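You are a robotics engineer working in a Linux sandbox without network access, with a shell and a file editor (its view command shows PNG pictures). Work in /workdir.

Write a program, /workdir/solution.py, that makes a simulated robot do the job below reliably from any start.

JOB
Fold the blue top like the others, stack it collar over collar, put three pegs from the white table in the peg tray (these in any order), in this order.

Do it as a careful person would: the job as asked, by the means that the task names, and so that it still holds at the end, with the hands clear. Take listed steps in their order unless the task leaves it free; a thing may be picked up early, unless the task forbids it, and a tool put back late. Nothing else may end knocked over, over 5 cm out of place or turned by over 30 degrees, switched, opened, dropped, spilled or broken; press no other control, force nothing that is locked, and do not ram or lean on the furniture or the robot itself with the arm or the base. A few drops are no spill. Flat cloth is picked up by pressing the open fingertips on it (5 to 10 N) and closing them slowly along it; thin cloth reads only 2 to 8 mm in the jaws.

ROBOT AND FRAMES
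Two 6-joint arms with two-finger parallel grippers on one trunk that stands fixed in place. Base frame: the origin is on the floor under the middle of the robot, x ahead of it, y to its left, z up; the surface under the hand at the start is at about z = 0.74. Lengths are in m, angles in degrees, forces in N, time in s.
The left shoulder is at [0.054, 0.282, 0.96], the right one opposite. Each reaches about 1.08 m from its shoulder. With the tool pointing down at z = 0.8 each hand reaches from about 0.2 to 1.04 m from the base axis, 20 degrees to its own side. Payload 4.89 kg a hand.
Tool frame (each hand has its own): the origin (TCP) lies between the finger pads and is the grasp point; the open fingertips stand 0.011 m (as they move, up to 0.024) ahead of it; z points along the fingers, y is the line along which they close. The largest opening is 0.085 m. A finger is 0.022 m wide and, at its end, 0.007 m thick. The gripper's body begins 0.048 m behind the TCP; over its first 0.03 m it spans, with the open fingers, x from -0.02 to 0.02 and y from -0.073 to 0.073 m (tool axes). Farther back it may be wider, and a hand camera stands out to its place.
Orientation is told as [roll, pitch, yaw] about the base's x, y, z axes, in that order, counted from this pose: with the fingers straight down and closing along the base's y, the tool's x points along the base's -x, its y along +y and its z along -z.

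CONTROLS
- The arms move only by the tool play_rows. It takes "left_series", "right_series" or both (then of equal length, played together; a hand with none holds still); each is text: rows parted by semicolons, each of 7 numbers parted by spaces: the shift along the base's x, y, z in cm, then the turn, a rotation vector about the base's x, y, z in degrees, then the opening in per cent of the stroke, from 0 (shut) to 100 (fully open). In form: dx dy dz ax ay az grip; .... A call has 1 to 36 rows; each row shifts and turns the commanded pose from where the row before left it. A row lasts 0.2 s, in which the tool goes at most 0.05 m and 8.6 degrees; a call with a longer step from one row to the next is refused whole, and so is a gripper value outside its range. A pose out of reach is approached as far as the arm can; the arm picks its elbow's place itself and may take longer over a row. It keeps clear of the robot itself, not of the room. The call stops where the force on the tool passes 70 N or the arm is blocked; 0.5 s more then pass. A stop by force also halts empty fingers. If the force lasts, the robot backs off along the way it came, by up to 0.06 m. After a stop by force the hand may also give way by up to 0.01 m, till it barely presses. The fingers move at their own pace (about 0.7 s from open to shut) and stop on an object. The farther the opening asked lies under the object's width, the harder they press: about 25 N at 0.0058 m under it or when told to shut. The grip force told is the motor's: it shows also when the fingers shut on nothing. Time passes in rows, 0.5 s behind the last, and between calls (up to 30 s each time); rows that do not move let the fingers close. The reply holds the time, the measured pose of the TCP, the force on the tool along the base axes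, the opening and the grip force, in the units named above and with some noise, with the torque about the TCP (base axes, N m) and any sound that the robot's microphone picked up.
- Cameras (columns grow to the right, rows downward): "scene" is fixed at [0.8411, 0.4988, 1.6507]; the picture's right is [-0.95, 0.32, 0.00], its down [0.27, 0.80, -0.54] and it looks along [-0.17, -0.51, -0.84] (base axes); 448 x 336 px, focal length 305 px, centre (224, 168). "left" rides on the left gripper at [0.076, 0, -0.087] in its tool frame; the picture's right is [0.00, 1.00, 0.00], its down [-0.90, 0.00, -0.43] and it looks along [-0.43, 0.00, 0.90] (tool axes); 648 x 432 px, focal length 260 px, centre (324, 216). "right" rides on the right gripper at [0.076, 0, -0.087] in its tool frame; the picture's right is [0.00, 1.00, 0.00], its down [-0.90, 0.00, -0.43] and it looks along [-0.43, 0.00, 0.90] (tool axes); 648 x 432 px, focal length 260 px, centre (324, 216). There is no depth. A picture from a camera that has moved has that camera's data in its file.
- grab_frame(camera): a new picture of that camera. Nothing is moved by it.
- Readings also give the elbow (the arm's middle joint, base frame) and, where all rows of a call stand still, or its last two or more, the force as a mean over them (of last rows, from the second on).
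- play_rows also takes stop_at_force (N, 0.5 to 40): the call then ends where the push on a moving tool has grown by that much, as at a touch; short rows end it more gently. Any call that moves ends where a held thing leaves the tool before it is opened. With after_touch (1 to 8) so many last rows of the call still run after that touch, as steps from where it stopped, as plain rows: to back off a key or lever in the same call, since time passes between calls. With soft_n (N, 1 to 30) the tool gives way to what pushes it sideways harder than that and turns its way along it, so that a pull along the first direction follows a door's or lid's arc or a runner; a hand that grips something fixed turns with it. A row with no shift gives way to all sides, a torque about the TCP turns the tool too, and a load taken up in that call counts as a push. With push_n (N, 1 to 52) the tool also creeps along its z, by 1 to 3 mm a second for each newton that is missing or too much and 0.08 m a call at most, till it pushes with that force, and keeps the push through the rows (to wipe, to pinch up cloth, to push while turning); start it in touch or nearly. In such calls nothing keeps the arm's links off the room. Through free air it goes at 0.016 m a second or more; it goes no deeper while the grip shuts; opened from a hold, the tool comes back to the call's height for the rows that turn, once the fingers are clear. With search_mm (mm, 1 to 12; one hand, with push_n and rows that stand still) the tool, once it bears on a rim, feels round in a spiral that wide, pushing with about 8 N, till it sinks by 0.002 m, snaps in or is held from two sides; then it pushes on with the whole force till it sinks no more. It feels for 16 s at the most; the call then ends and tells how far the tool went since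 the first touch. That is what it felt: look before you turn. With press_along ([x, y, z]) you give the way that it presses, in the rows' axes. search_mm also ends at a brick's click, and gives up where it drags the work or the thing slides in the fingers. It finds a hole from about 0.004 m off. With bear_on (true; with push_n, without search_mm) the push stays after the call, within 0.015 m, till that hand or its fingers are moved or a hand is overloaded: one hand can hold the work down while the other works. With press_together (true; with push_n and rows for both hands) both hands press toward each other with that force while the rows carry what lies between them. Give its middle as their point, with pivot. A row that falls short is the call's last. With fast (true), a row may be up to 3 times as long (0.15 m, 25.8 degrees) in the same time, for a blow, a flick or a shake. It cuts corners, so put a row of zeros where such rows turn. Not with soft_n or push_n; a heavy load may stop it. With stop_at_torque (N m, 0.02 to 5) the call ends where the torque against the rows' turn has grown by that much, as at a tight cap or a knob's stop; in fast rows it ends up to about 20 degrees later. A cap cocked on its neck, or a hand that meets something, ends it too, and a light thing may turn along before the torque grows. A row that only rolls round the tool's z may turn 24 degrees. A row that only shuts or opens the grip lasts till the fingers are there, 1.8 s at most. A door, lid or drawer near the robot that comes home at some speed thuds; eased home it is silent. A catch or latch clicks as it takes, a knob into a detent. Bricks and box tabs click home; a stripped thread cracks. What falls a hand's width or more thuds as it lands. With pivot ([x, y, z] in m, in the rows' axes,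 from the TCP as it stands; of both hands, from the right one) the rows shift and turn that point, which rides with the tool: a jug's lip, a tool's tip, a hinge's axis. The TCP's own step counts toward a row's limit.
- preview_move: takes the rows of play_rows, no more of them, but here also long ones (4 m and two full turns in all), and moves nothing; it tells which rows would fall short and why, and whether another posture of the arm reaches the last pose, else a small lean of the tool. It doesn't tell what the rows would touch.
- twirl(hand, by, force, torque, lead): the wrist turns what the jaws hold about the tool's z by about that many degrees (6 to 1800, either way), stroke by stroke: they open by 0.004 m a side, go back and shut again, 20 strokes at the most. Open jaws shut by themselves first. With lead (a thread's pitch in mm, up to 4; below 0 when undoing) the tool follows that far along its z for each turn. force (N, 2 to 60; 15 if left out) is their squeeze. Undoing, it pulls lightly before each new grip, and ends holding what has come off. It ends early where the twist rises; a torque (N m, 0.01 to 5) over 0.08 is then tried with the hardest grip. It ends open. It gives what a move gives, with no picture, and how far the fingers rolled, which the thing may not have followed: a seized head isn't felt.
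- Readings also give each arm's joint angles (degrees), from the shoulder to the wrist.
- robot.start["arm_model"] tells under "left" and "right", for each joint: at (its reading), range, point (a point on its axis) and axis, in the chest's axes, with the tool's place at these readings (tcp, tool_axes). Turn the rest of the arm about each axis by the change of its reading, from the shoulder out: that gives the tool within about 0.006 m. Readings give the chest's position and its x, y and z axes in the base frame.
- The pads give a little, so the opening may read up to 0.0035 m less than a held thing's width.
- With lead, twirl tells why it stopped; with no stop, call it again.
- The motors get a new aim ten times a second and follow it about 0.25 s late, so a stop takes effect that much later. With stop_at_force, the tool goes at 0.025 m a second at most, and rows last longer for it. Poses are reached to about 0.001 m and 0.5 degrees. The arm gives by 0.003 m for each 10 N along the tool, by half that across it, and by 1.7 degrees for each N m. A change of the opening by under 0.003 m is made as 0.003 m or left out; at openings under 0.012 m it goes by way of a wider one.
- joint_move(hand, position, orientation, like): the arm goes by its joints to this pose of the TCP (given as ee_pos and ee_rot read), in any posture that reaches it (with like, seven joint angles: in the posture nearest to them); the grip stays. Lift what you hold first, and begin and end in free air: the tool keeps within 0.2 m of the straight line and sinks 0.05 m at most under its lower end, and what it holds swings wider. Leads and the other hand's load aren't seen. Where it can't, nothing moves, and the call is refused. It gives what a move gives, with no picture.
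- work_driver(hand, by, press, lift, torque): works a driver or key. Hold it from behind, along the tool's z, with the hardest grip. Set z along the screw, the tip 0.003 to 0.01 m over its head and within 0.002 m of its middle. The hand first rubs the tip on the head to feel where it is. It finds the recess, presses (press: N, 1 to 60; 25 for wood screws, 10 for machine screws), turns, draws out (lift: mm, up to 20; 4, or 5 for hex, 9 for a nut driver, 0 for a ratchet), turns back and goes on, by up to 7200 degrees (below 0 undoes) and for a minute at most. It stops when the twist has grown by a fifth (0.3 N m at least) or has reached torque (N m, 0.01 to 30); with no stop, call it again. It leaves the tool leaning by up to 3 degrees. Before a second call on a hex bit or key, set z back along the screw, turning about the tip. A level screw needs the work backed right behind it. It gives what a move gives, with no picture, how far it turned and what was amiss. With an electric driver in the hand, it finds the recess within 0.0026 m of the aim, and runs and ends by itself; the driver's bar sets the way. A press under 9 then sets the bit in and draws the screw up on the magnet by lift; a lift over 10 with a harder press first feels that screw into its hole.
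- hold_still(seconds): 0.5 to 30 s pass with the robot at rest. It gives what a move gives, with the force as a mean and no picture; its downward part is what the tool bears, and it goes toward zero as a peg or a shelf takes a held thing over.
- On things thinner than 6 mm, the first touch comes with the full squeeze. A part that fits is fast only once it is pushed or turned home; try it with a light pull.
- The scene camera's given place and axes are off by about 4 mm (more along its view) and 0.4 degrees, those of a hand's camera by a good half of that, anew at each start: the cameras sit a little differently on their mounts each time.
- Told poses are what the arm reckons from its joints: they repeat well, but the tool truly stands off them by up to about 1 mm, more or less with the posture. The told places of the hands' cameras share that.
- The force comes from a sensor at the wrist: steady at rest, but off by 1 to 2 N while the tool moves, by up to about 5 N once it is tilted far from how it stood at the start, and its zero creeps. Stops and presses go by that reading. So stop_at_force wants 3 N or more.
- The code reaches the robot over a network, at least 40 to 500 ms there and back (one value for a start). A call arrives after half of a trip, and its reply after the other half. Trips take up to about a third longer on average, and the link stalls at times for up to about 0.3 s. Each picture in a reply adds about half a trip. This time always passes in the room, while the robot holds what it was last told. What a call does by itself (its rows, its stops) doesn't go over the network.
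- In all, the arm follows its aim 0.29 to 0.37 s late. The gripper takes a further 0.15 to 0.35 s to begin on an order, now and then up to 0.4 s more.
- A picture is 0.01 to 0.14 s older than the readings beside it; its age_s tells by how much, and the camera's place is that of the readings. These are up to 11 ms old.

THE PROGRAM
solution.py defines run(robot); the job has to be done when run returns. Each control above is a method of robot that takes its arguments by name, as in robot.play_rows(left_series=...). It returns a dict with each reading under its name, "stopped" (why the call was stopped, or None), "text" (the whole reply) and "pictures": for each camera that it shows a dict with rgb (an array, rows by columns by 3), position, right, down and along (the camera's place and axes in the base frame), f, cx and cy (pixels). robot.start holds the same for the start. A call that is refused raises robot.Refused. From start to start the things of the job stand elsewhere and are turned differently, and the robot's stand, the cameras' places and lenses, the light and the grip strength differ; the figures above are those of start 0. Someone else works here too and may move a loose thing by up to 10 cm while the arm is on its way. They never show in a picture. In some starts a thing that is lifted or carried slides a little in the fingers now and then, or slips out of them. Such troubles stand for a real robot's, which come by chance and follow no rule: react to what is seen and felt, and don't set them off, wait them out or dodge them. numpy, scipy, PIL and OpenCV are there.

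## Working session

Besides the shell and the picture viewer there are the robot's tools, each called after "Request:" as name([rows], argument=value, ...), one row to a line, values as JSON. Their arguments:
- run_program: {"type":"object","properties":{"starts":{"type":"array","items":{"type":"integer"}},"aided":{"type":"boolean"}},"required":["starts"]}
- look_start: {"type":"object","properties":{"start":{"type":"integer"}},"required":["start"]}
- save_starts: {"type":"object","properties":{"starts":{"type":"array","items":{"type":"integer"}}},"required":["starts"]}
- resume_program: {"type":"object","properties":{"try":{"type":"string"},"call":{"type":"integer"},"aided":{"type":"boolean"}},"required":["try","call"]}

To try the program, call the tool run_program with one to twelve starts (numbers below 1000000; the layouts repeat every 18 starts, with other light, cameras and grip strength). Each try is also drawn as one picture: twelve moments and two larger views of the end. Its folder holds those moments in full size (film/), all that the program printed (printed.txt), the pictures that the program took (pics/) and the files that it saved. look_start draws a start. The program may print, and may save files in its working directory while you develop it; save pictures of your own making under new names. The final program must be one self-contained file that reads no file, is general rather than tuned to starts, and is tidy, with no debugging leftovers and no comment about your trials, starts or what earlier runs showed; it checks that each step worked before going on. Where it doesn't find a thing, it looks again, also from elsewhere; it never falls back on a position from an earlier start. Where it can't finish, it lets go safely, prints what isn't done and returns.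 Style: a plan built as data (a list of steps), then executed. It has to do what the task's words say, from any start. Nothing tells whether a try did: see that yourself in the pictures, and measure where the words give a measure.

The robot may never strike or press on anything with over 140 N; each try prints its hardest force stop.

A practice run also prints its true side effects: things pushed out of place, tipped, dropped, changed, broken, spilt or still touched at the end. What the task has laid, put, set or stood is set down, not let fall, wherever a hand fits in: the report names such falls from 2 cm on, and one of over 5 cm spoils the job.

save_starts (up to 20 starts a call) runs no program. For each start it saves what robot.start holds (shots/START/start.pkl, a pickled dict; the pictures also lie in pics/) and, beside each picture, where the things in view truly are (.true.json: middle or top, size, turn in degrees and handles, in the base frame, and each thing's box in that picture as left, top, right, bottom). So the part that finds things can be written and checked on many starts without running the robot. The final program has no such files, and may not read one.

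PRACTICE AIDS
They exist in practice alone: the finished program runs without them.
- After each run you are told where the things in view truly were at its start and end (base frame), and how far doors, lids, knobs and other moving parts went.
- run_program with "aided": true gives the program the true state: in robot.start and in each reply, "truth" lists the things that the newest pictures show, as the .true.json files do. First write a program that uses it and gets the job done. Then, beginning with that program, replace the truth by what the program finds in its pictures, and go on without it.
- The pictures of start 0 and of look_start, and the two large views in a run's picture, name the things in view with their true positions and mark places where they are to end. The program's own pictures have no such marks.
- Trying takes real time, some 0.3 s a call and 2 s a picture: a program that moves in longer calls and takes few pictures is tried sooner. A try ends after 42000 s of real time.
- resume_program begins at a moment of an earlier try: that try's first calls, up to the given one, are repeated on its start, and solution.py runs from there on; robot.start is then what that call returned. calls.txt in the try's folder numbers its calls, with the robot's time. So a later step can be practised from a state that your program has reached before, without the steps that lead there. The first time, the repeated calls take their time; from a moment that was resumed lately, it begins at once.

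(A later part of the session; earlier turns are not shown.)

View /tmp/a.png

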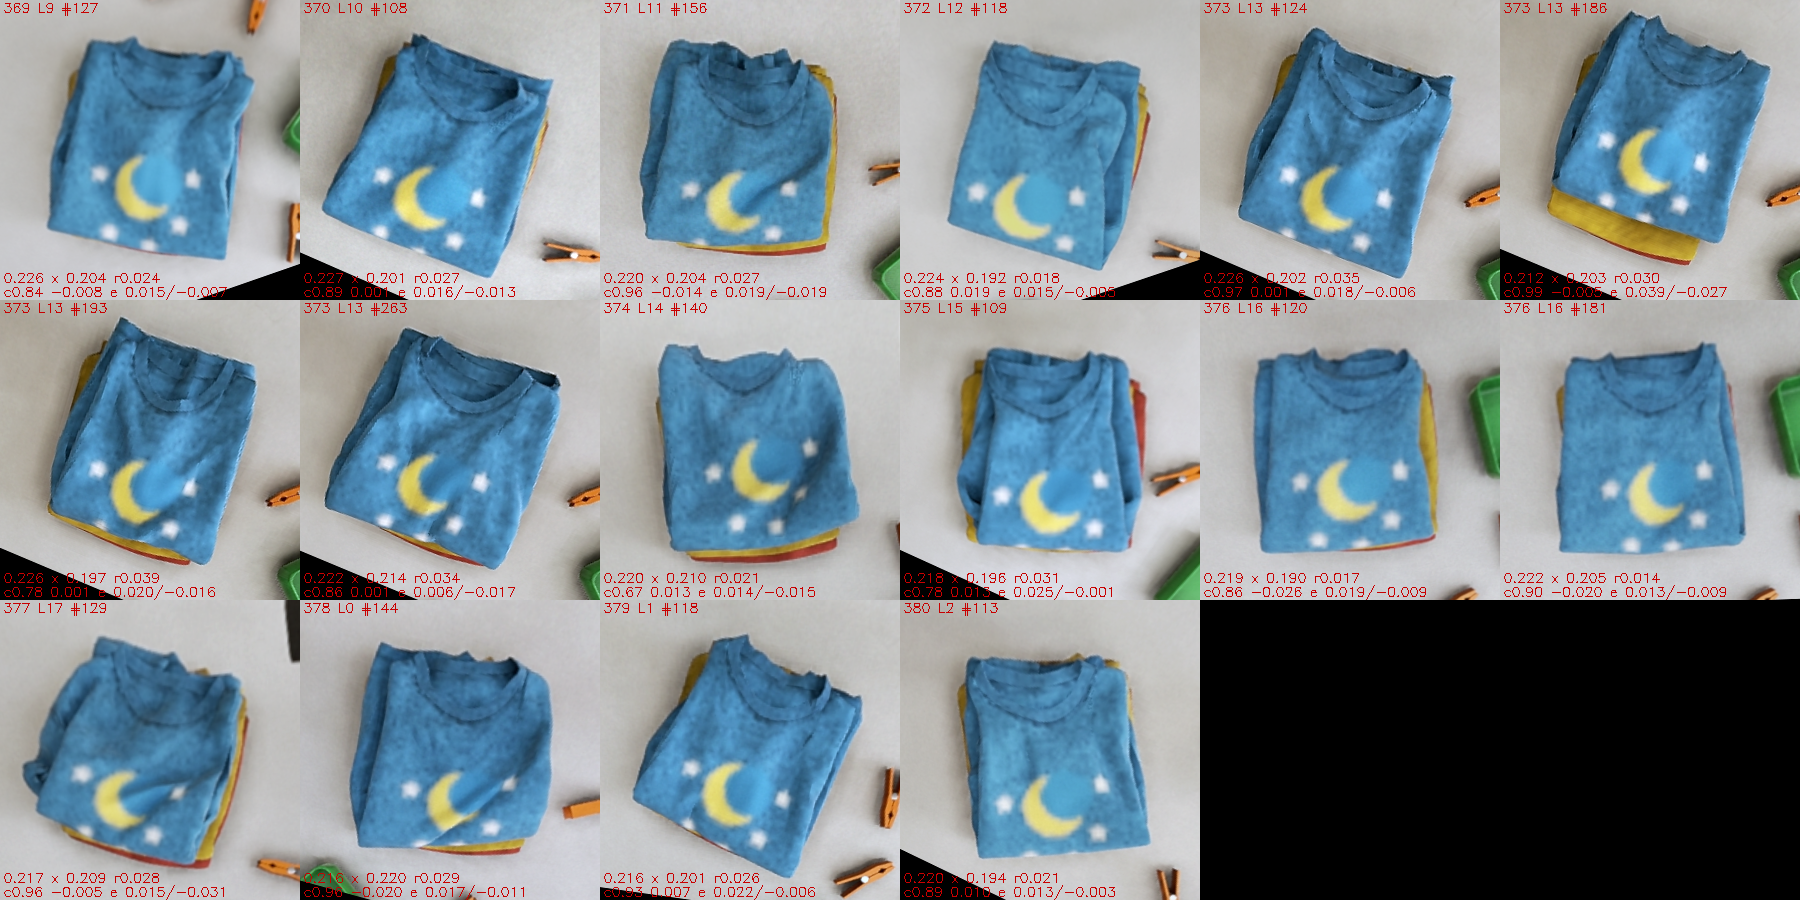

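```bash
cd /workdir; ls; wc -l src/*.py; cat build.sh; md5sum solution.py; cat src/d_job.py
```

```text
build.sh
dev
pics
runs
shots
solution.py
src
start0
  249 src/a_arms.py
  316 src/b_vision.py
   73 src/c_layout.py
  846 src/d_job.py
 1484 total
cd /workdir; cat src/a_arms.py src/b_vision.py src/c_layout.py src/d_job.py "$@" > solution.py
49661fbe00c54e118f1578da3f18510c  solution.py


# ---------------------------------------------------------------- handling

class Failed(Exception):
    """A step could not be carried through."""


@dataclass
class Spot:
    """A place to pinch on the edge of the cloth."""
    edge: object
    inward: object
    yaw: float              # of the two yaws that fit, the one nearer to this is taken
    lean: object = (0, 0)


class Peg(Frame):
    """A peg and the height of what it lies on."""

    def __init__(self, frame, ground):
        super().__init__(frame.origin, frame.turn)
        self.ground = ground


class Box(Frame):
    """The basket or the tray; once it has been slid away, home is where it belongs."""

    def __init__(self, frame, size, rim, hand, find):
        super().__init__(frame.origin, frame.turn)
        self.size, self.rim, self.hand, self.find, self.home = size, rim, hand, find, None

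    def move_to(self, frame):
        super().__init__(frame.origin, frame.turn)

    def see(self, pictures):
        """Takes its place from the pictures. Returns whether it shows in them."""
        frame = self.find(pictures)
        if frame:
            self.move_to(frame)
        return frame is not None


def abreast(frame, a, z, apart, yaws=None, lean=None):
    """Waypoints for both hands, side by side across the frame's first axis."""
    return {h: To(pulled_in(h, frame.at(a, SIDE[h] * apart / 2), z, -frame.u), z, yaws and yaws[h], lean) for h in HANDS}


def together(*stages):
    return {h: [stage[h] for stage in stages] for h in stages[0]}


def release(hand, xy, z, way, gap=0.018):
    """Waypoints that open the jaws a little and comb the held edge flat along way."""
    end = pulled_in(hand, xy + way * 0.04, z + 0.004, -direction(heading(hand, xy)))
    return [To(xy + way * 0.002, z, jaws=gap, rows=2), To(xy + way * 0.005, rows=2), To(end, z + 0.004, rows=3), To(z=z + 0.07)]


def release_on_pile(hand, xy, z, way):
    """The same on the pile; a leaning hand keeps higher, or its lower finger would drag the top along."""
    lean = lean_to_reach(hand, [*xy + way * 0.04, z])
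    return release(hand, xy, z + 0.03 * math.sin(math.radians(abs(lean @ way))), way, 0.035)


class Worker:
    """Looking, pinching and carrying at the table."""

    def __init__(self, robot):
        self.arms = Arms(robot)
        self.edge, self.end = 0.2, 0.65     # near edge and left end of the table: the tightest until they are seen

    def go(self, ways, **options):
        stopped = self.arms.move(ways, **options)
        if stopped:
            raise Failed(stopped)

    def holds(self, hand):
        asked = self.arms.aim[hand][6]
        return asked < 0.012 and self.arms.width(hand) > 1.2 * asked + 0.0008

    def carry(self, ways, hands=None):
        """Moves and makes sure that the hands still hold what they held."""
        self.go(ways)
        for hand in hands or ways:
            if not self.holds(hand):
                raise Failed('the %s hand lost its hold' % hand)

    def rise(self, hand):
        return To(z=max(self.arms.z(hand), 0.9))

    def aside(self, hand, y):
        """Waypoint for an idle hand while the other one works as far across as y."""
        side = SIDE[hand]
        y = min(side * max(side * y + 0.42, 0.3), self.end - 0.15)
        return To([np.clip(self.arms.xy(hand)[0], 0.48, 0.7), y], 1.08, -45 * side, (0, 0), STROKE)

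    def peer(self, hand, point, z, also=None):
        """Picture from above point (or as near to it as the upright hand gets), the other hand out of the way."""
        xy = upright_at(hand, [point[0], min(point[1], self.end - 0.15)], z)
        across = min([point[1], (point if also is None else also)[1]], key=lambda y: SIDE[hand] * y)
        self.go({hand: [self.rise(hand), To(xy, z, heading(hand, xy), (0, 0), STROKE)],
                 other(hand): [self.rise(other(hand)), self.aside(other(hand), across)]})
        return self.arms.picture(hand)

    def look_for(self, hand, point, z, see):
        """What see(pictures) makes out from above point; it looks again from other places if that is nothing."""
        for shift, up in (((0, 0), 0), ((0, 0.1), 0.1), ((-0.05, -0.1), 0.1), ((0.1, 0), 0.15)):
            found = see([self.peer(hand, point + shift, z + up)])
            if found:
                return found
        raise Failed('it is not to be seen near (%.2f, %.2f)' % tuple(point))

    def overlook(self, frame, a, apart=0.38, first=None):
        """Pictures from both hands, on either side of a point of the frame's axis."""
        over = abreast(frame, a, 1.13, apart, {h: frame.turn - 90 * SIDE[h] for h in HANDS}, (0, 0))
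        ways = {h: list((first or {}).get(h, [self.rise(h)])) for h in HANDS}
        for h in HANDS:
            over[h].jaws = STROKE
            ways[h] += [To()] * (max(map(len, ways.values())) - len(ways[h]))
        self.go({h: ways[h] + [over[h]] for h in HANDS})
        return [self.arms.picture(h) for h in HANDS]

    def cloth(self, pictures, z=TABLE + 0.005):
        top = Shape(pictures, blue, z, GRID[..., 0] > self.edge - 0.12)
        if top.area < 0.008:
            raise Failed('the blue top is not in view')
        return top

    def make_way(self, hand, *points):
        """Brings the hand over the first of the points, and the other hand clear of them all."""
        across = min((p[1] for p in points), key=lambda y: SIDE[hand] * y)
        self.go({other(hand): [self.rise(other(hand)), self.aside(other(hand), across)], hand: [self.rise(hand), To(points[0], 0.95)]})

    def pinch(self, spots, opening=0.036, level=TABLE):
        """Presses the open fingertips on the cloth's edge and shuts them along it. Returns the points now held."""
        held, nearest = {}, self.edge + 0.012 if level == TABLE else 0
        for attempt in range(3):
            press, shut = {}, {}
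            for hand, spot in spots.items():
                inward = unit(spot.inward)
                farthest = max(spot.edge + np.outer([opening / 2 - 0.016, opening - 0.008], inward), key=lambda p: distance(hand, p))
                line, lean = flat_grip(hand, farthest, level + 0.005, inward, np.asarray(spot.lean, float))
                middle = spot.edge + inward * (max(0.012, (opening / 2 - 0.008) * (line @ inward)) + 0.006 * attempt)
                middle[0] = max(middle[0], nearest + abs(line[0]) * opening / 2)
                held[hand] = middle + line * opening / 2 * (1 if line @ inward > 0.5 else 0.5)
                lead = unit(lean) * 0.008 if np.linalg.norm(lean) > 5.7 else 0
                low, z = touching(level - 0.0003 - 0.0007 * attempt, opening, lean), touching(level + 0.0001 - 0.0007 * attempt, 0, lean)
                press[hand] = [To(middle + lead, low + 0.07, jaw_yaw(line, spot.yaw), lean, opening), To(z=low + 0.012, rigid=True),
                               *(To(z=low + above, rigid=True) for above in (0.004, 0.001, 0))]
                shut[hand] = [To(held[hand] + lead, z + 0.0002, jaws=0, rows=5, rigid=True),
                              To(z=z + 0.0017, rows=3, rigid=True), To(z=z + 0.014, rows=2, rigid=True)]
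            if self.arms.move({h: press[h] + shut[h] for h in spots}):
                level += 0.001
                self.go({h: [To(z=self.arms.z(h) + 0.003, jaws=opening, rows=3), To(z=level + 0.07)] for h in spots})
            spots = {h: spot for h, spot in spots.items() if not self.holds(h)}
            if not spots:
                return held
        raise Failed('the cloth does not come up in the fingers')

    def stretch(self, apart):
        """Draws the hands apart until they are that far apart or the cloth between them is taut. Returns their distance."""
        left, right = self.arms.xy('left'), self.arms.xy('right')
        if np.linalg.norm(left - right) > apart - 0.012:
            return apart
        ends = {h: (left + right) / 2 + unit(left - right) * SIDE[h] * apart / 2 for h in HANDS}
        taut = self.arms.move({h: [To(ends[h])] for h in HANDS}, stop_at_force=4)
        return np.linalg.norm(self.arms.xy('left') - self.arms.xy('right')) - 0.008 if taut else apart

    def slide(self, box, goal):
        """Slides an open box by one of its walls to goal(), which is asked for once the box has been looked at."""
        hand, target = box.hand, None
        for _ in range(4):
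            self.look_for(hand, box.origin, box.rim + 1.3 * box.size[1], box.see)
            target = target or goal()
            turn = wrap(target.turn - box.turn, 180)
            if np.linalg.norm(box.origin - target.origin) < 0.02 and abs(turn) < 8:
                return
            wall = (0.004 - box.size[1] / 2) * np.sign(box.v[1])
            yaw = jaw_yaw(box.v, heading(hand, box.origin))
            self.go({hand: [To(box.at(0, wall), box.rim + 0.06, yaw, jaws=0.05), To(z=box.rim - 0.005)]})
            self.go({hand: [To(z=box.rim - 0.02)]}, stop_at_force=5)
            self.go({hand: [To(z=box.rim - 0.0199, jaws=0, rows=4)]})
            way = []
            if self.holds(hand):
                box.home = box.home or Frame(box.origin, box.turn)
                box.move_to(Frame(target.origin, box.turn + turn))
                way = [To(box.at(0, wall), box.rim - 0.019, yaw + turn, step=0.025)]
            self.go({hand: way + [To(z=box.rim - 0.0189, jaws=0.03, rows=3), To(z=box.rim + 0.1)]})
        raise Failed('the thing does not slide to its place')

    def let_go(self, over):
        """Sets down whatever the hands hold, opens them and lifts them clear."""
        arms = self.arms
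        holding = [h for h in HANDS if self.holds(h)]
        if holding:
            places = np.array([arms.xy(h) for h in holding])
            if max(arms.z(h) for h in holding) > 0.86:
                shift = over - places.mean(0)
                arms.move({h: [self.rise(h), To(arms.xy(h) + shift, 0.83, lean=(0, 0))] if h in holding
                           else [self.rise(h), self.aside(h, over[1])] for h in HANDS})
            arms.move({h: [To(z=TABLE + 0.008)] for h in holding}, stop_at_force=4)
        arms.move({h: [To(jaws=max(arms.aim[h][6], 0.04), rows=3), To(z=max(arms.z(h), 0.95), lean=(0, 0))] for h in HANDS})


# ---------------------------------------------------------------- the steps

HEM_LINE, SLEEVE_LINE = 0.089, 0.088    # the side folds, from the top's middle
WIDEST = 0.21                           # that the top may be once its sides are in
SURVEY_POSES = [((0.42, 0.42), (0.42, -0.25), 1.25, 0), ((0.58, 0.42), (0.58, -0.3), 1.15, 90),
                ((0.55, 0.35), (0.55, -0.15), 1.15, -60), ((0.6, 0.2), (0.6, -0.55), 1.15, 0)]


class Job(Worker):
    """Each step raises Failed where it cannot go on, and returns a complaint where its result is not good."""

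    def __init__(self, robot):
        super().__init__(robot)
        self.table = self.pile = self.tray = self.basket = None
        self.line = self.place = self.busy = self.tray_spot = None
        self.top = self.frame = self.bundle = self.corner = None
        self.in_basket, self.stacked = True, False
        self.grabs = self.tangles = self.pegs_in = 0

    def recover(self):
        """Empties the hands after a failure and forgets how the top lay."""
        self.let_go(self.line.at(0.2, 0) if self.line else np.array([0.6, 0.0]))
        self.top = None

    # -- the table

    def survey(self):
        pictures = []
        for left, right, z, yaw in SURVEY_POSES:
            self.go({'left': [To(left, z, -yaw, (0, 0), STROKE)], 'right': [To(right, z, yaw, (0, 0), STROKE)]})
            pictures += [self.arms.picture(h) for h in HANDS]
            if len(pictures) < 4:
                continue
            heap = Shape(pictures, blue, TABLE + 0.04)
            if heap.area < 0.01:
                continue
            self.edge, self.end = find_table(pictures, heap.points.mean(0) - np.outer([0, 0.6], Y))
            self.table, self.arms.wall = Frame([self.edge, self.end] + TABLE_SIZE * [0.5, -0.5], 0), self.edge + WALL
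            within = footprint(self.table, TABLE_SIZE + 0.04)
            self.pile, tray = find_pile(pictures, within, rough=True), find_tray(pictures, within, rough=True)
            if self.pile and tray:
                self.tray = Box(tray, TRAY_SIZE, TRAY_RIM, 'right', lambda seen: find_tray(seen, within))
                self.basket = Box(Frame(heap.points.mean(0), 0), BASKET_SIZE, BASKET_RIM, 'left', lambda seen: find_basket(seen, self.basket.origin))
                self.see_pile()
                if not self.tray.see(pictures):
                    self.look_for('right', tray.origin, 1.0, self.tray.see)
                return self.share_out_table()
        raise Failed('the top, the pile or the tray is not to be seen')

    def share_out_table(self):
        """Chooses where to spread and fold the top, and a place for the tray if it stands in the way."""
        pile, tray = footprint(self.pile, PILE_SIZE + 0.015), footprint(self.tray, TRAY_SIZE)
        folded = rectangle(PILE_SIZE).T
        for tray_stays in (True, False):
            taken = pile | tray if tray_stays else pile
            self.place, self.line = folding_place(self.edge, self.pile, taken), spreading_place(self.edge, taken)
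            lane = swept(self.pile.at(*folded), self.pile.at(*folded) + 0.2 * self.pile.v, self.place.at(folded[0] + 0.33, folded[1]))
            self.busy = (pile | lane | cells_of(self.place.at(*WHOLE.T)) | cells_of(self.line.at(WHOLE[:, 0] - 0.1, WHOLE[:, 1]))
                         | (GRID[..., 1] > self.line.origin[1] - 0.2))
            if not (lane & tray).any():
                break
        if not tray_stays:
            from_pile = clearance(pile)
            passable = np.all([sample(from_pile, self.tray.origin + (GRID - self.tray.origin) * t) > 0.075 for t in np.arange(0.3, 1, 0.1)], axis=0)
            self.tray_spot = nearest_cell((clearance(self.busy) > 0.08) & footprint(self.table, TABLE_SIZE - 0.12) & passable
                                          & (distance('right', GRID) < 0.92), self.tray.origin)

    def loose_pegs(self, pictures):
        """The pegs that are not in the tray, each with the height of what it lies on."""
        from_pile, top = self.pile.outside(GRID, PILE_SIZE), PILE_TOP + 0.02 * self.stacked
        on_table = footprint(self.table, TABLE_SIZE - 0.02) & ~footprint(self.tray, TRAY_SIZE + 0.01) & (from_pile > 0.015)
        return ([Peg(peg, TABLE) for peg in find_pegs(pictures, TABLE, on_table)]
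                + [Peg(peg, top) for peg in find_pegs(pictures, top, from_pile < -0.022, least=0.7)])

    def scan_for_pegs(self, wanted):
        """Looks over the table, from further places while fewer loose pegs than wanted show."""
< truncated lines 297-600 >
...{'left': arc})
        self.top = self.cloth(self.overlook(frame, 0.24, first=comb))

    def side_spot(self, hand, a):
        while a > 0.36 and not reaches(hand, self.frame.at(a, SIDE[hand] * 0.06), TABLE + 0.022):
            a -= 0.005
        return Spot(self.frame.at(a, SIDE[hand] * self.side_at(hand, a)), -SIDE[hand] * self.frame.v, self.frame.turn)

    def fold_hems(self):
        spots = {h: self.side_spot(h, self.frame.local(point)[0]) for h, point in self.wide_places(HEM[0] - 0.04, 0.04).items()}
        if spots:
            self.fold_sides(spots, HEM_LINE)
        return 'a corner of the hem still sticks out' if self.wide_places(HEM[0] - 0.02, 0.03) else None

    def fold_sleeves(self):
        frame = self.frame
        cuffs = self.wide_places(0.16 - self.overhang() / 2, 0.16)     # shoulders that hang over the edge follow less readily
        spots = {h: Spot(cuff, unit(self.top.inward(cuff) - SIDE[h] * frame.v), frame.turn) for h, cuff in cuffs.items()}
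        if spots:
            self.fold_sides(spots, SLEEVE_LINE)
        return 'a sleeve still sticks out' if self.wide_places(0.16, 0.16) else None

    def tuck_sides(self):
        """Rolls the sides farther in where they bulge between the sleeves and the hem."""
        places = np.arange(0.2, 0.31, 0.02)
        for _ in range(2):
            sides = np.array([[self.side_at(h, a) for a in places] for h in HANDS])
            if sides.sum(0).max() < WIDEST:
                return
            hand = HANDS[sides.mean(1).argmax()]
            self.fold_sides({hand: self.side_spot(hand, 0.26)}, SLEEVE_LINE)

    def draw_onto_table(self):
        """Where the shoulders hang over the table's edge, slides the top outward under the open fingertips."""
        frame, overhang = self.frame, self.overhang()
        if overhang < 0.025:
            return None
        hand = min(HANDS, key=lambda h: distance(h, frame.at(0.4, 0)))
        end = pulled_in(hand, frame.at(0.39 + overhang, 0), TABLE, -frame.u)
        start, hem = end - frame.u * (overhang + 0.012), self.outline()[0].max()
        lean = lean_to_reach(hand, [*end, TABLE], way=frame.u)
        z = touching(TABLE + 0.0007, 0.07, lean)
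        self.make_way(hand, start)
        self.go({hand: [To(z=z + 0.06, yaw=frame.turn, lean=lean, jaws=0.07), *(To(z=z + above, rigid=True) for above in (0.012, 0.004, 0)),
                        To(end, step=0.012, rigid=True), To(z=z + 0.06, rows=3, rigid=True)]})
        self.top = self.cloth(self.overlook(frame, 0.27))
        self.frame = Frame(frame.at(self.outline()[0].max() - hem, 0), frame.turn)
        return 'the shoulders hang over the edge' if self.overhang() > 0.04 else None

    def take_end(self, frame, rim, end, grips, opening):
        """Pinches the far (1) or near (-1) end of an outline, each hand at its place across. Returns the held points in the frame."""
        spots = {}
        for h, b in grips.items():
            a = end * np.max(end * rim[np.abs(rim[:, 1] - b) < 0.012, 0], initial=-0.15)
            spots[h] = Spot(frame.at(a, b), -end * frame.u, frame.turn - 90 * SIDE[h], -SIDE[h] * frame.v * 12)
        overhangs = min(spot.edge[0] for spot in spots.values()) < self.edge + 0.02
        held = self.pinch(spots, opening, TABLE + 0.0015 * overhangs)
        return {h: frame.local(point) + [0, 0.004 * SIDE[h]] for h, point in held.items()}

    def with_end(self, hand, frame, a, b, z, turn=0):
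        """Waypoint for a hand that holds an end of the top."""
        return To(pulled_in(hand, frame.at(a, b), z, -frame.u), z, self.arms.yaw(hand) + turn, -SIDE[hand] * frame.v * 12, step=0.04)

    def fold_in_half(self):
        """Rolls the shoulders over onto the hem, low down so that the sleeves stay in; a top that lies far out is drawn nearer first."""
        arms, frame, z = self.arms, self.frame, TABLE + 0.038
        a, b = self.outline()
        end = (np.abs(b) < 0.07) & (a > 0.42)
        if not end.any() or a.min() > 0.085:
            raise Failed('the top no longer lies stretched out')
        hem = np.median(a[end])
        middle = np.mean([SIDE[h] * self.side_at(h, hem - a) for h in HANDS for a in (0.04, 0.1, 0.16)])
        grips = {h: SIDE[h] * np.clip(self.side_at(h, 0.08) - 0.018, 0.052, 0.08) for h in HANDS}
        held = self.take_end(frame, np.c_[a, b], -1, grips, 0.048)
        back = 0
        while max(distance(h, frame.at(hem - back, SIDE[h] * 0.08)) for h in HANDS) > 0.98 and frame.at(-back, 0)[0] > 0.36:
            back += 0.005
        stretched = max(0.0, distance('right', frame.at(hem - back, -0.08)) - 0.98)
        ways, across = {}, middle - 0.003 - 0.12 * stretched    # the collar drifts left, the more so the more that hand leans
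        for h, (a, b) in held.items():
            start, end = a - back - 0.006 * (back > 0), hem - back - a + 0.006
            ways[h] = [self.with_end(h, frame, *place) for place in ((start, b, TABLE + 0.024), (start + 0.045, b, TABLE + 0.07),
                                                                     (end - 0.035, b + across, TABLE + 0.07), (end, b + across, z))]
        self.carry(ways)
        self.bundle = Frame(frame.at(hem - back - 0.115, middle), frame.turn)
        self.go({h: release(h, arms.xy(h), z, frame.u, 0.024) for h in HANDS})

    def inspect(self, place, ground, slack=0.0):
        """Looks at the folded top from above. Returns what is wrong with it, or None."""
        def see(pictures):
            top = self.cloth(pictures, ground + 0.017)
            return top.whole() and Bundle(pictures[0], top, ground + 0.022, place.u)

        self.bundle = self.look_for(min(HANDS, key=lambda h: distance(h, place.origin)), place.origin, ground + 0.3, see)
        self.top = self.bundle.shape
        return self.bundle.fault(slack)

    def check_fold(self):
        return self.inspect(self.bundle, TABLE, slack=0.01)

    # -- stacking

    def see_pile(self):
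        self.pile = self.look_for('right', self.pile.origin, 1.08, lambda seen: find_pile(seen, footprint(self.table, TABLE_SIZE)))

    def stack(self):
        if self.top is None and self.check_fold():
            raise Failed('the top has come unfolded')
        self.see_pile()
        if reaches('left', self.pile.at(0.06, 0.07), PILE_TOP + 0.026):
            self.carry_onto_pile()
        else:
            self.pull_onto_pile()

    def carry_onto_pile(self):
        """Lets the folded top hang from its collar end in both hands and lays it on the pile, the fold first."""
        arms, bundle, pile, z = self.arms, self.bundle, self.pile, PILE_TOP + 0.026
        self.go({h: [To(upright_at(h, bundle.at(0.08, 0.15 * SIDE[h]), 0.95), 0.95, bundle.turn - 90 * SIDE[h])] for h in HANDS})
        grips = {h: np.clip(bundle.collar[1], -0.008, 0.008) + 0.07 * SIDE[h] for h in HANDS}
        held = self.take_end(bundle, bundle.rim, 1, grips, np.clip(bundle.size[0] / 2 - bundle.collar[0] + 0.046, 0.06, 0.078))
        hang = np.mean([a for a, _ in held.values()]) + bundle.size[0] / 2
        lift = [(-0.015, TABLE + 0.06), (-0.5 * hang, TABLE + 0.85 * hang), (-0.8 * hang, PILE_TOP + hang + 0.03)]
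        self.carry({h: [self.with_end(h, bundle, a + shift, b, height) for shift, height in lift] for h, (a, b) in held.items()})
        foot = 0.018 - hang
        lay = [(foot, PILE_TOP + hang + 0.03), (foot, PILE_TOP + hang + 0.005)]
        lay += [(foot * (1 - along), z + (PILE_TOP + hang - z) * (1 - along ** 1.4)) for along in np.arange(0.125, 1.01, 0.125)]
        ways = {h: [self.with_end(h, pile, a + shift + 0.006, b + 0.002, height, pile.turn - bundle.turn) for shift, height in lay]
                for h, (a, b) in held.items()}
        shared = sum(reaches('left', pile.at(*held['left'] + [shift + 0.006, 0]), height) for shift, height in lay)
        self.carry({h: ways[h][:shared] for h in HANDS})
        self.stacked = True
        self.go({'left': release('left', arms.xy('left'), arms.z('left'), pile.u, 0.035),
                 'right': ways['right'][shared:][-1:] + release_on_pile('right', ways['right'][-1].xy, z, pile.u)})

    def pull_onto_pile(self):
        """Draws the folded top onto the pile by its side, with the right hand alone."""
        arms, bundle, pile, z = self.arms, self.bundle, self.pile, PILE_TOP + 0.022
        edge = bundle.at(0, np.min(bundle.rim[np.abs(bundle.rim[:, 0]) < 0.015, 1], initial=0.0))
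        self.make_way('right', edge, pile.at(0, -0.15))
        line, _ = flat_grip('right', edge + bundle.v * 0.042, TABLE + 0.005, bundle.v, np.zeros(2))
        held = self.pinch({'right': Spot(edge - bundle.u * 0.025 * (line @ bundle.u), bundle.v, bundle.turn)}, 0.05)['right']
        a, b = bundle.local(held) + [0, -0.012]
        yaw = arms.yaw('right') + pile.turn - bundle.turn
        self.carry({'right': [To(held - bundle.v * 0.02, 0.85), To(pile.at(a, 0.13), 0.85, yaw, (0, 0)), To(pile.at(a, 0.03), 0.89),
                              To(pile.at(a, b + 0.02), PILE_TOP + 0.055, step=0.03), To(pile.at(a, b), z, rows=2)]})
        self.stacked = True
        self.go({'right': release_on_pile('right', arms.xy('right'), z, -pile.v)})

    def stack_edges(self):
        """For each side of the pile: the way out, two points of the top's edge, and how far they stop short of the pile's."""
        pile, sides = self.pile, []
        rim = pile.local(self.top.rim)
        level, _ = colour_map([self.bundle.picture], yellow, PILE_TOP - 0.006)
        bare = cv2.erode(((level > 0.5) & (self.top.depth < 0) & footprint(pile, PILE_SIZE + 0.08)).astype('u1'), np.ones((2, 2)))
        bare = pile.local(GRID[bare > 0])
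        for out in (-X, X, -Y, Y):
            points, shorts = [], []
            for across in (-0.07, 0.07):
                near, below = (p[np.abs(p @ normal(out) - across) < 0.012] for p in (rim, bare))
                if len(near) == 0:
                    raise Failed('the top lies beside the pile')
                points.append(pile.at(*near[np.argmax(near @ out)]))
                shorts.append(np.max(below @ out, initial=abs(FOLDED_SIZE @ out) / 2) - np.max(near @ out))
            sides.append((pile.at(*out) - pile.origin, np.array(points), np.array(shorts)))
        return sides

    def tug(self, edge, way, length):
        """Draws an edge of the stacked top outward."""
        hand = min(HANDS, key=lambda h: distance(h, edge) + 0.05 * SIDE[h])
        self.make_way(hand, edge)
        self.pinch({hand: Spot(edge, -way, heading(hand, edge))}, 0.044, PILE_TOP + 0.002)
        end, z = pulled_in(hand, self.arms.xy(hand) + way * length, PILE_TOP + 0.022, -way), PILE_TOP + 0.022
        self.carry({hand: [To((end + self.arms.xy(hand)) / 2, PILE_TOP + 0.04), To(end, z, rows=2)]})
        self.go({hand: release_on_pile(hand, end, z, way)})

    def square_up(self):
        """Checks the stack, and tugs at the top where it stops short of the pile's edge."""
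        for tugs in range(3):
            fault = self.inspect(self.pile, PILE_TOP)
            sides = self.stack_edges()
            way, points, shorts = max(sides, key=lambda side: side[2].max() + side[2].mean())
            if tugs == 2 or shorts.max() > 0.065 or (shorts.max() < 0.025 and shorts.mean() < 0.02):
                break
            edge = points[shorts > 0.018].mean(0)
            if min(distance(h, edge) for h in HANDS) > 1.03:
                break
            self.tug(edge, way, shorts[shorts > 0.018].mean())
        shorts = np.array([side[2] for side in sides])
        if shorts.max() > 0.026 or shorts.min() < -0.023 or shorts.mean(1).max() > 0.022:
            return 'the top lies %.3f m off the edges of the pile' % np.abs(shorts).max()
        return fault


# ---------------------------------------------------------------- the plan

@dataclass(frozen=True)
class Step:
    name: str
    action: object
    tries: int = 1
    back_to: object = None      # the action to begin again with when the tries are used up
    tidying: bool = False       # done even when an earlier step has been given up


PLAN = [
    Step('find the things on the table', Job.survey, tries=3),
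    Step('put pegs that are in the way aside', Job.park_pegs, tries=6),
    Step('slide the basket out of the way', Job.make_room, tries=3),
    Step('take the top by a corner', Job.take_corner, tries=3, back_to=Job.take_corner),
    Step('take the opposite corner', Job.take_opposite_corner, back_to=Job.take_corner),
    Step('take both sleeves', Job.take_sleeves, back_to=Job.take_corner),
    Step('lay the top face down', Job.lay_by_sleeves, back_to=Job.take_corner),
    Step('lay the top out flat', Job.lay_by_hem, back_to=Job.take_corner),
    Step('fold the sides in', Job.fold_hems, tries=3, back_to=Job.take_corner),
    Step('fold the sleeves in', Job.fold_sleeves, tries=3, back_to=Job.take_corner),
    Step('tuck in the bulges', Job.tuck_sides, tries=2, back_to=Job.take_corner),
    Step('draw the shoulders onto the table', Job.draw_onto_table, tries=2),
    Step('fold the top in half', Job.fold_in_half, tries=2, back_to=Job.take_corner),
    Step('check that it is folded like the others', Job.check_fold, back_to=Job.take_corner),
    Step('stack it on the pile', Job.stack, tries=2, back_to=Job.take_corner),
    Step('square it up with the pile', Job.square_up, back_to=Job.take_corner),
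    Step('put the basket back', Job.put_back, tries=3, tidying=True),
    Step('put the pegs in the tray', Job.fill_tray, tries=6, tidying=True),
    Step('take the hands away', Job.withdraw, tries=2, tidying=True),
]

# Until when (s) the top is begun anew: to better a poor result, and after a failure.
TIME_TO_IMPROVE, TIME_TO_RECOVER = 620, 760


def attempt(job, step):
    """Carries out a step, again if need be. Returns what is wrong at the end, if anything, and whether that bars going on."""
    for _ in range(step.tries):
        try:
            complaint, failed = step.action(job), False
        except Failed as failure:
            complaint, failed = str(failure), True
            job.recover()
        if not complaint:
            break
    return complaint, failed


def run(robot):
    job = Job(robot)
    actions = [step.action for step in PLAN]
    open_points, index, given_up = {}, 0, False
    while index < len(PLAN):
        step = PLAN[index]
        index += 1
        if given_up and not (step.tidying and job.line):
            open_points[step.name] = 'not begun'
            continue
        complaint, failed = attempt(job, step)
        open_points[step.name] = complaint
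        if complaint and step.back_to and job.arms.reading['t'] < (TIME_TO_RECOVER if failed else TIME_TO_IMPROVE):
            print('Beginning the top anew: %s.' % complaint)
            index = actions.index(step.back_to)
        else:
            given_up = given_up or failed
    for name, complaint in open_points.items():
        if complaint:
            print('Not done: %s (%s)' % (name, complaint))
```

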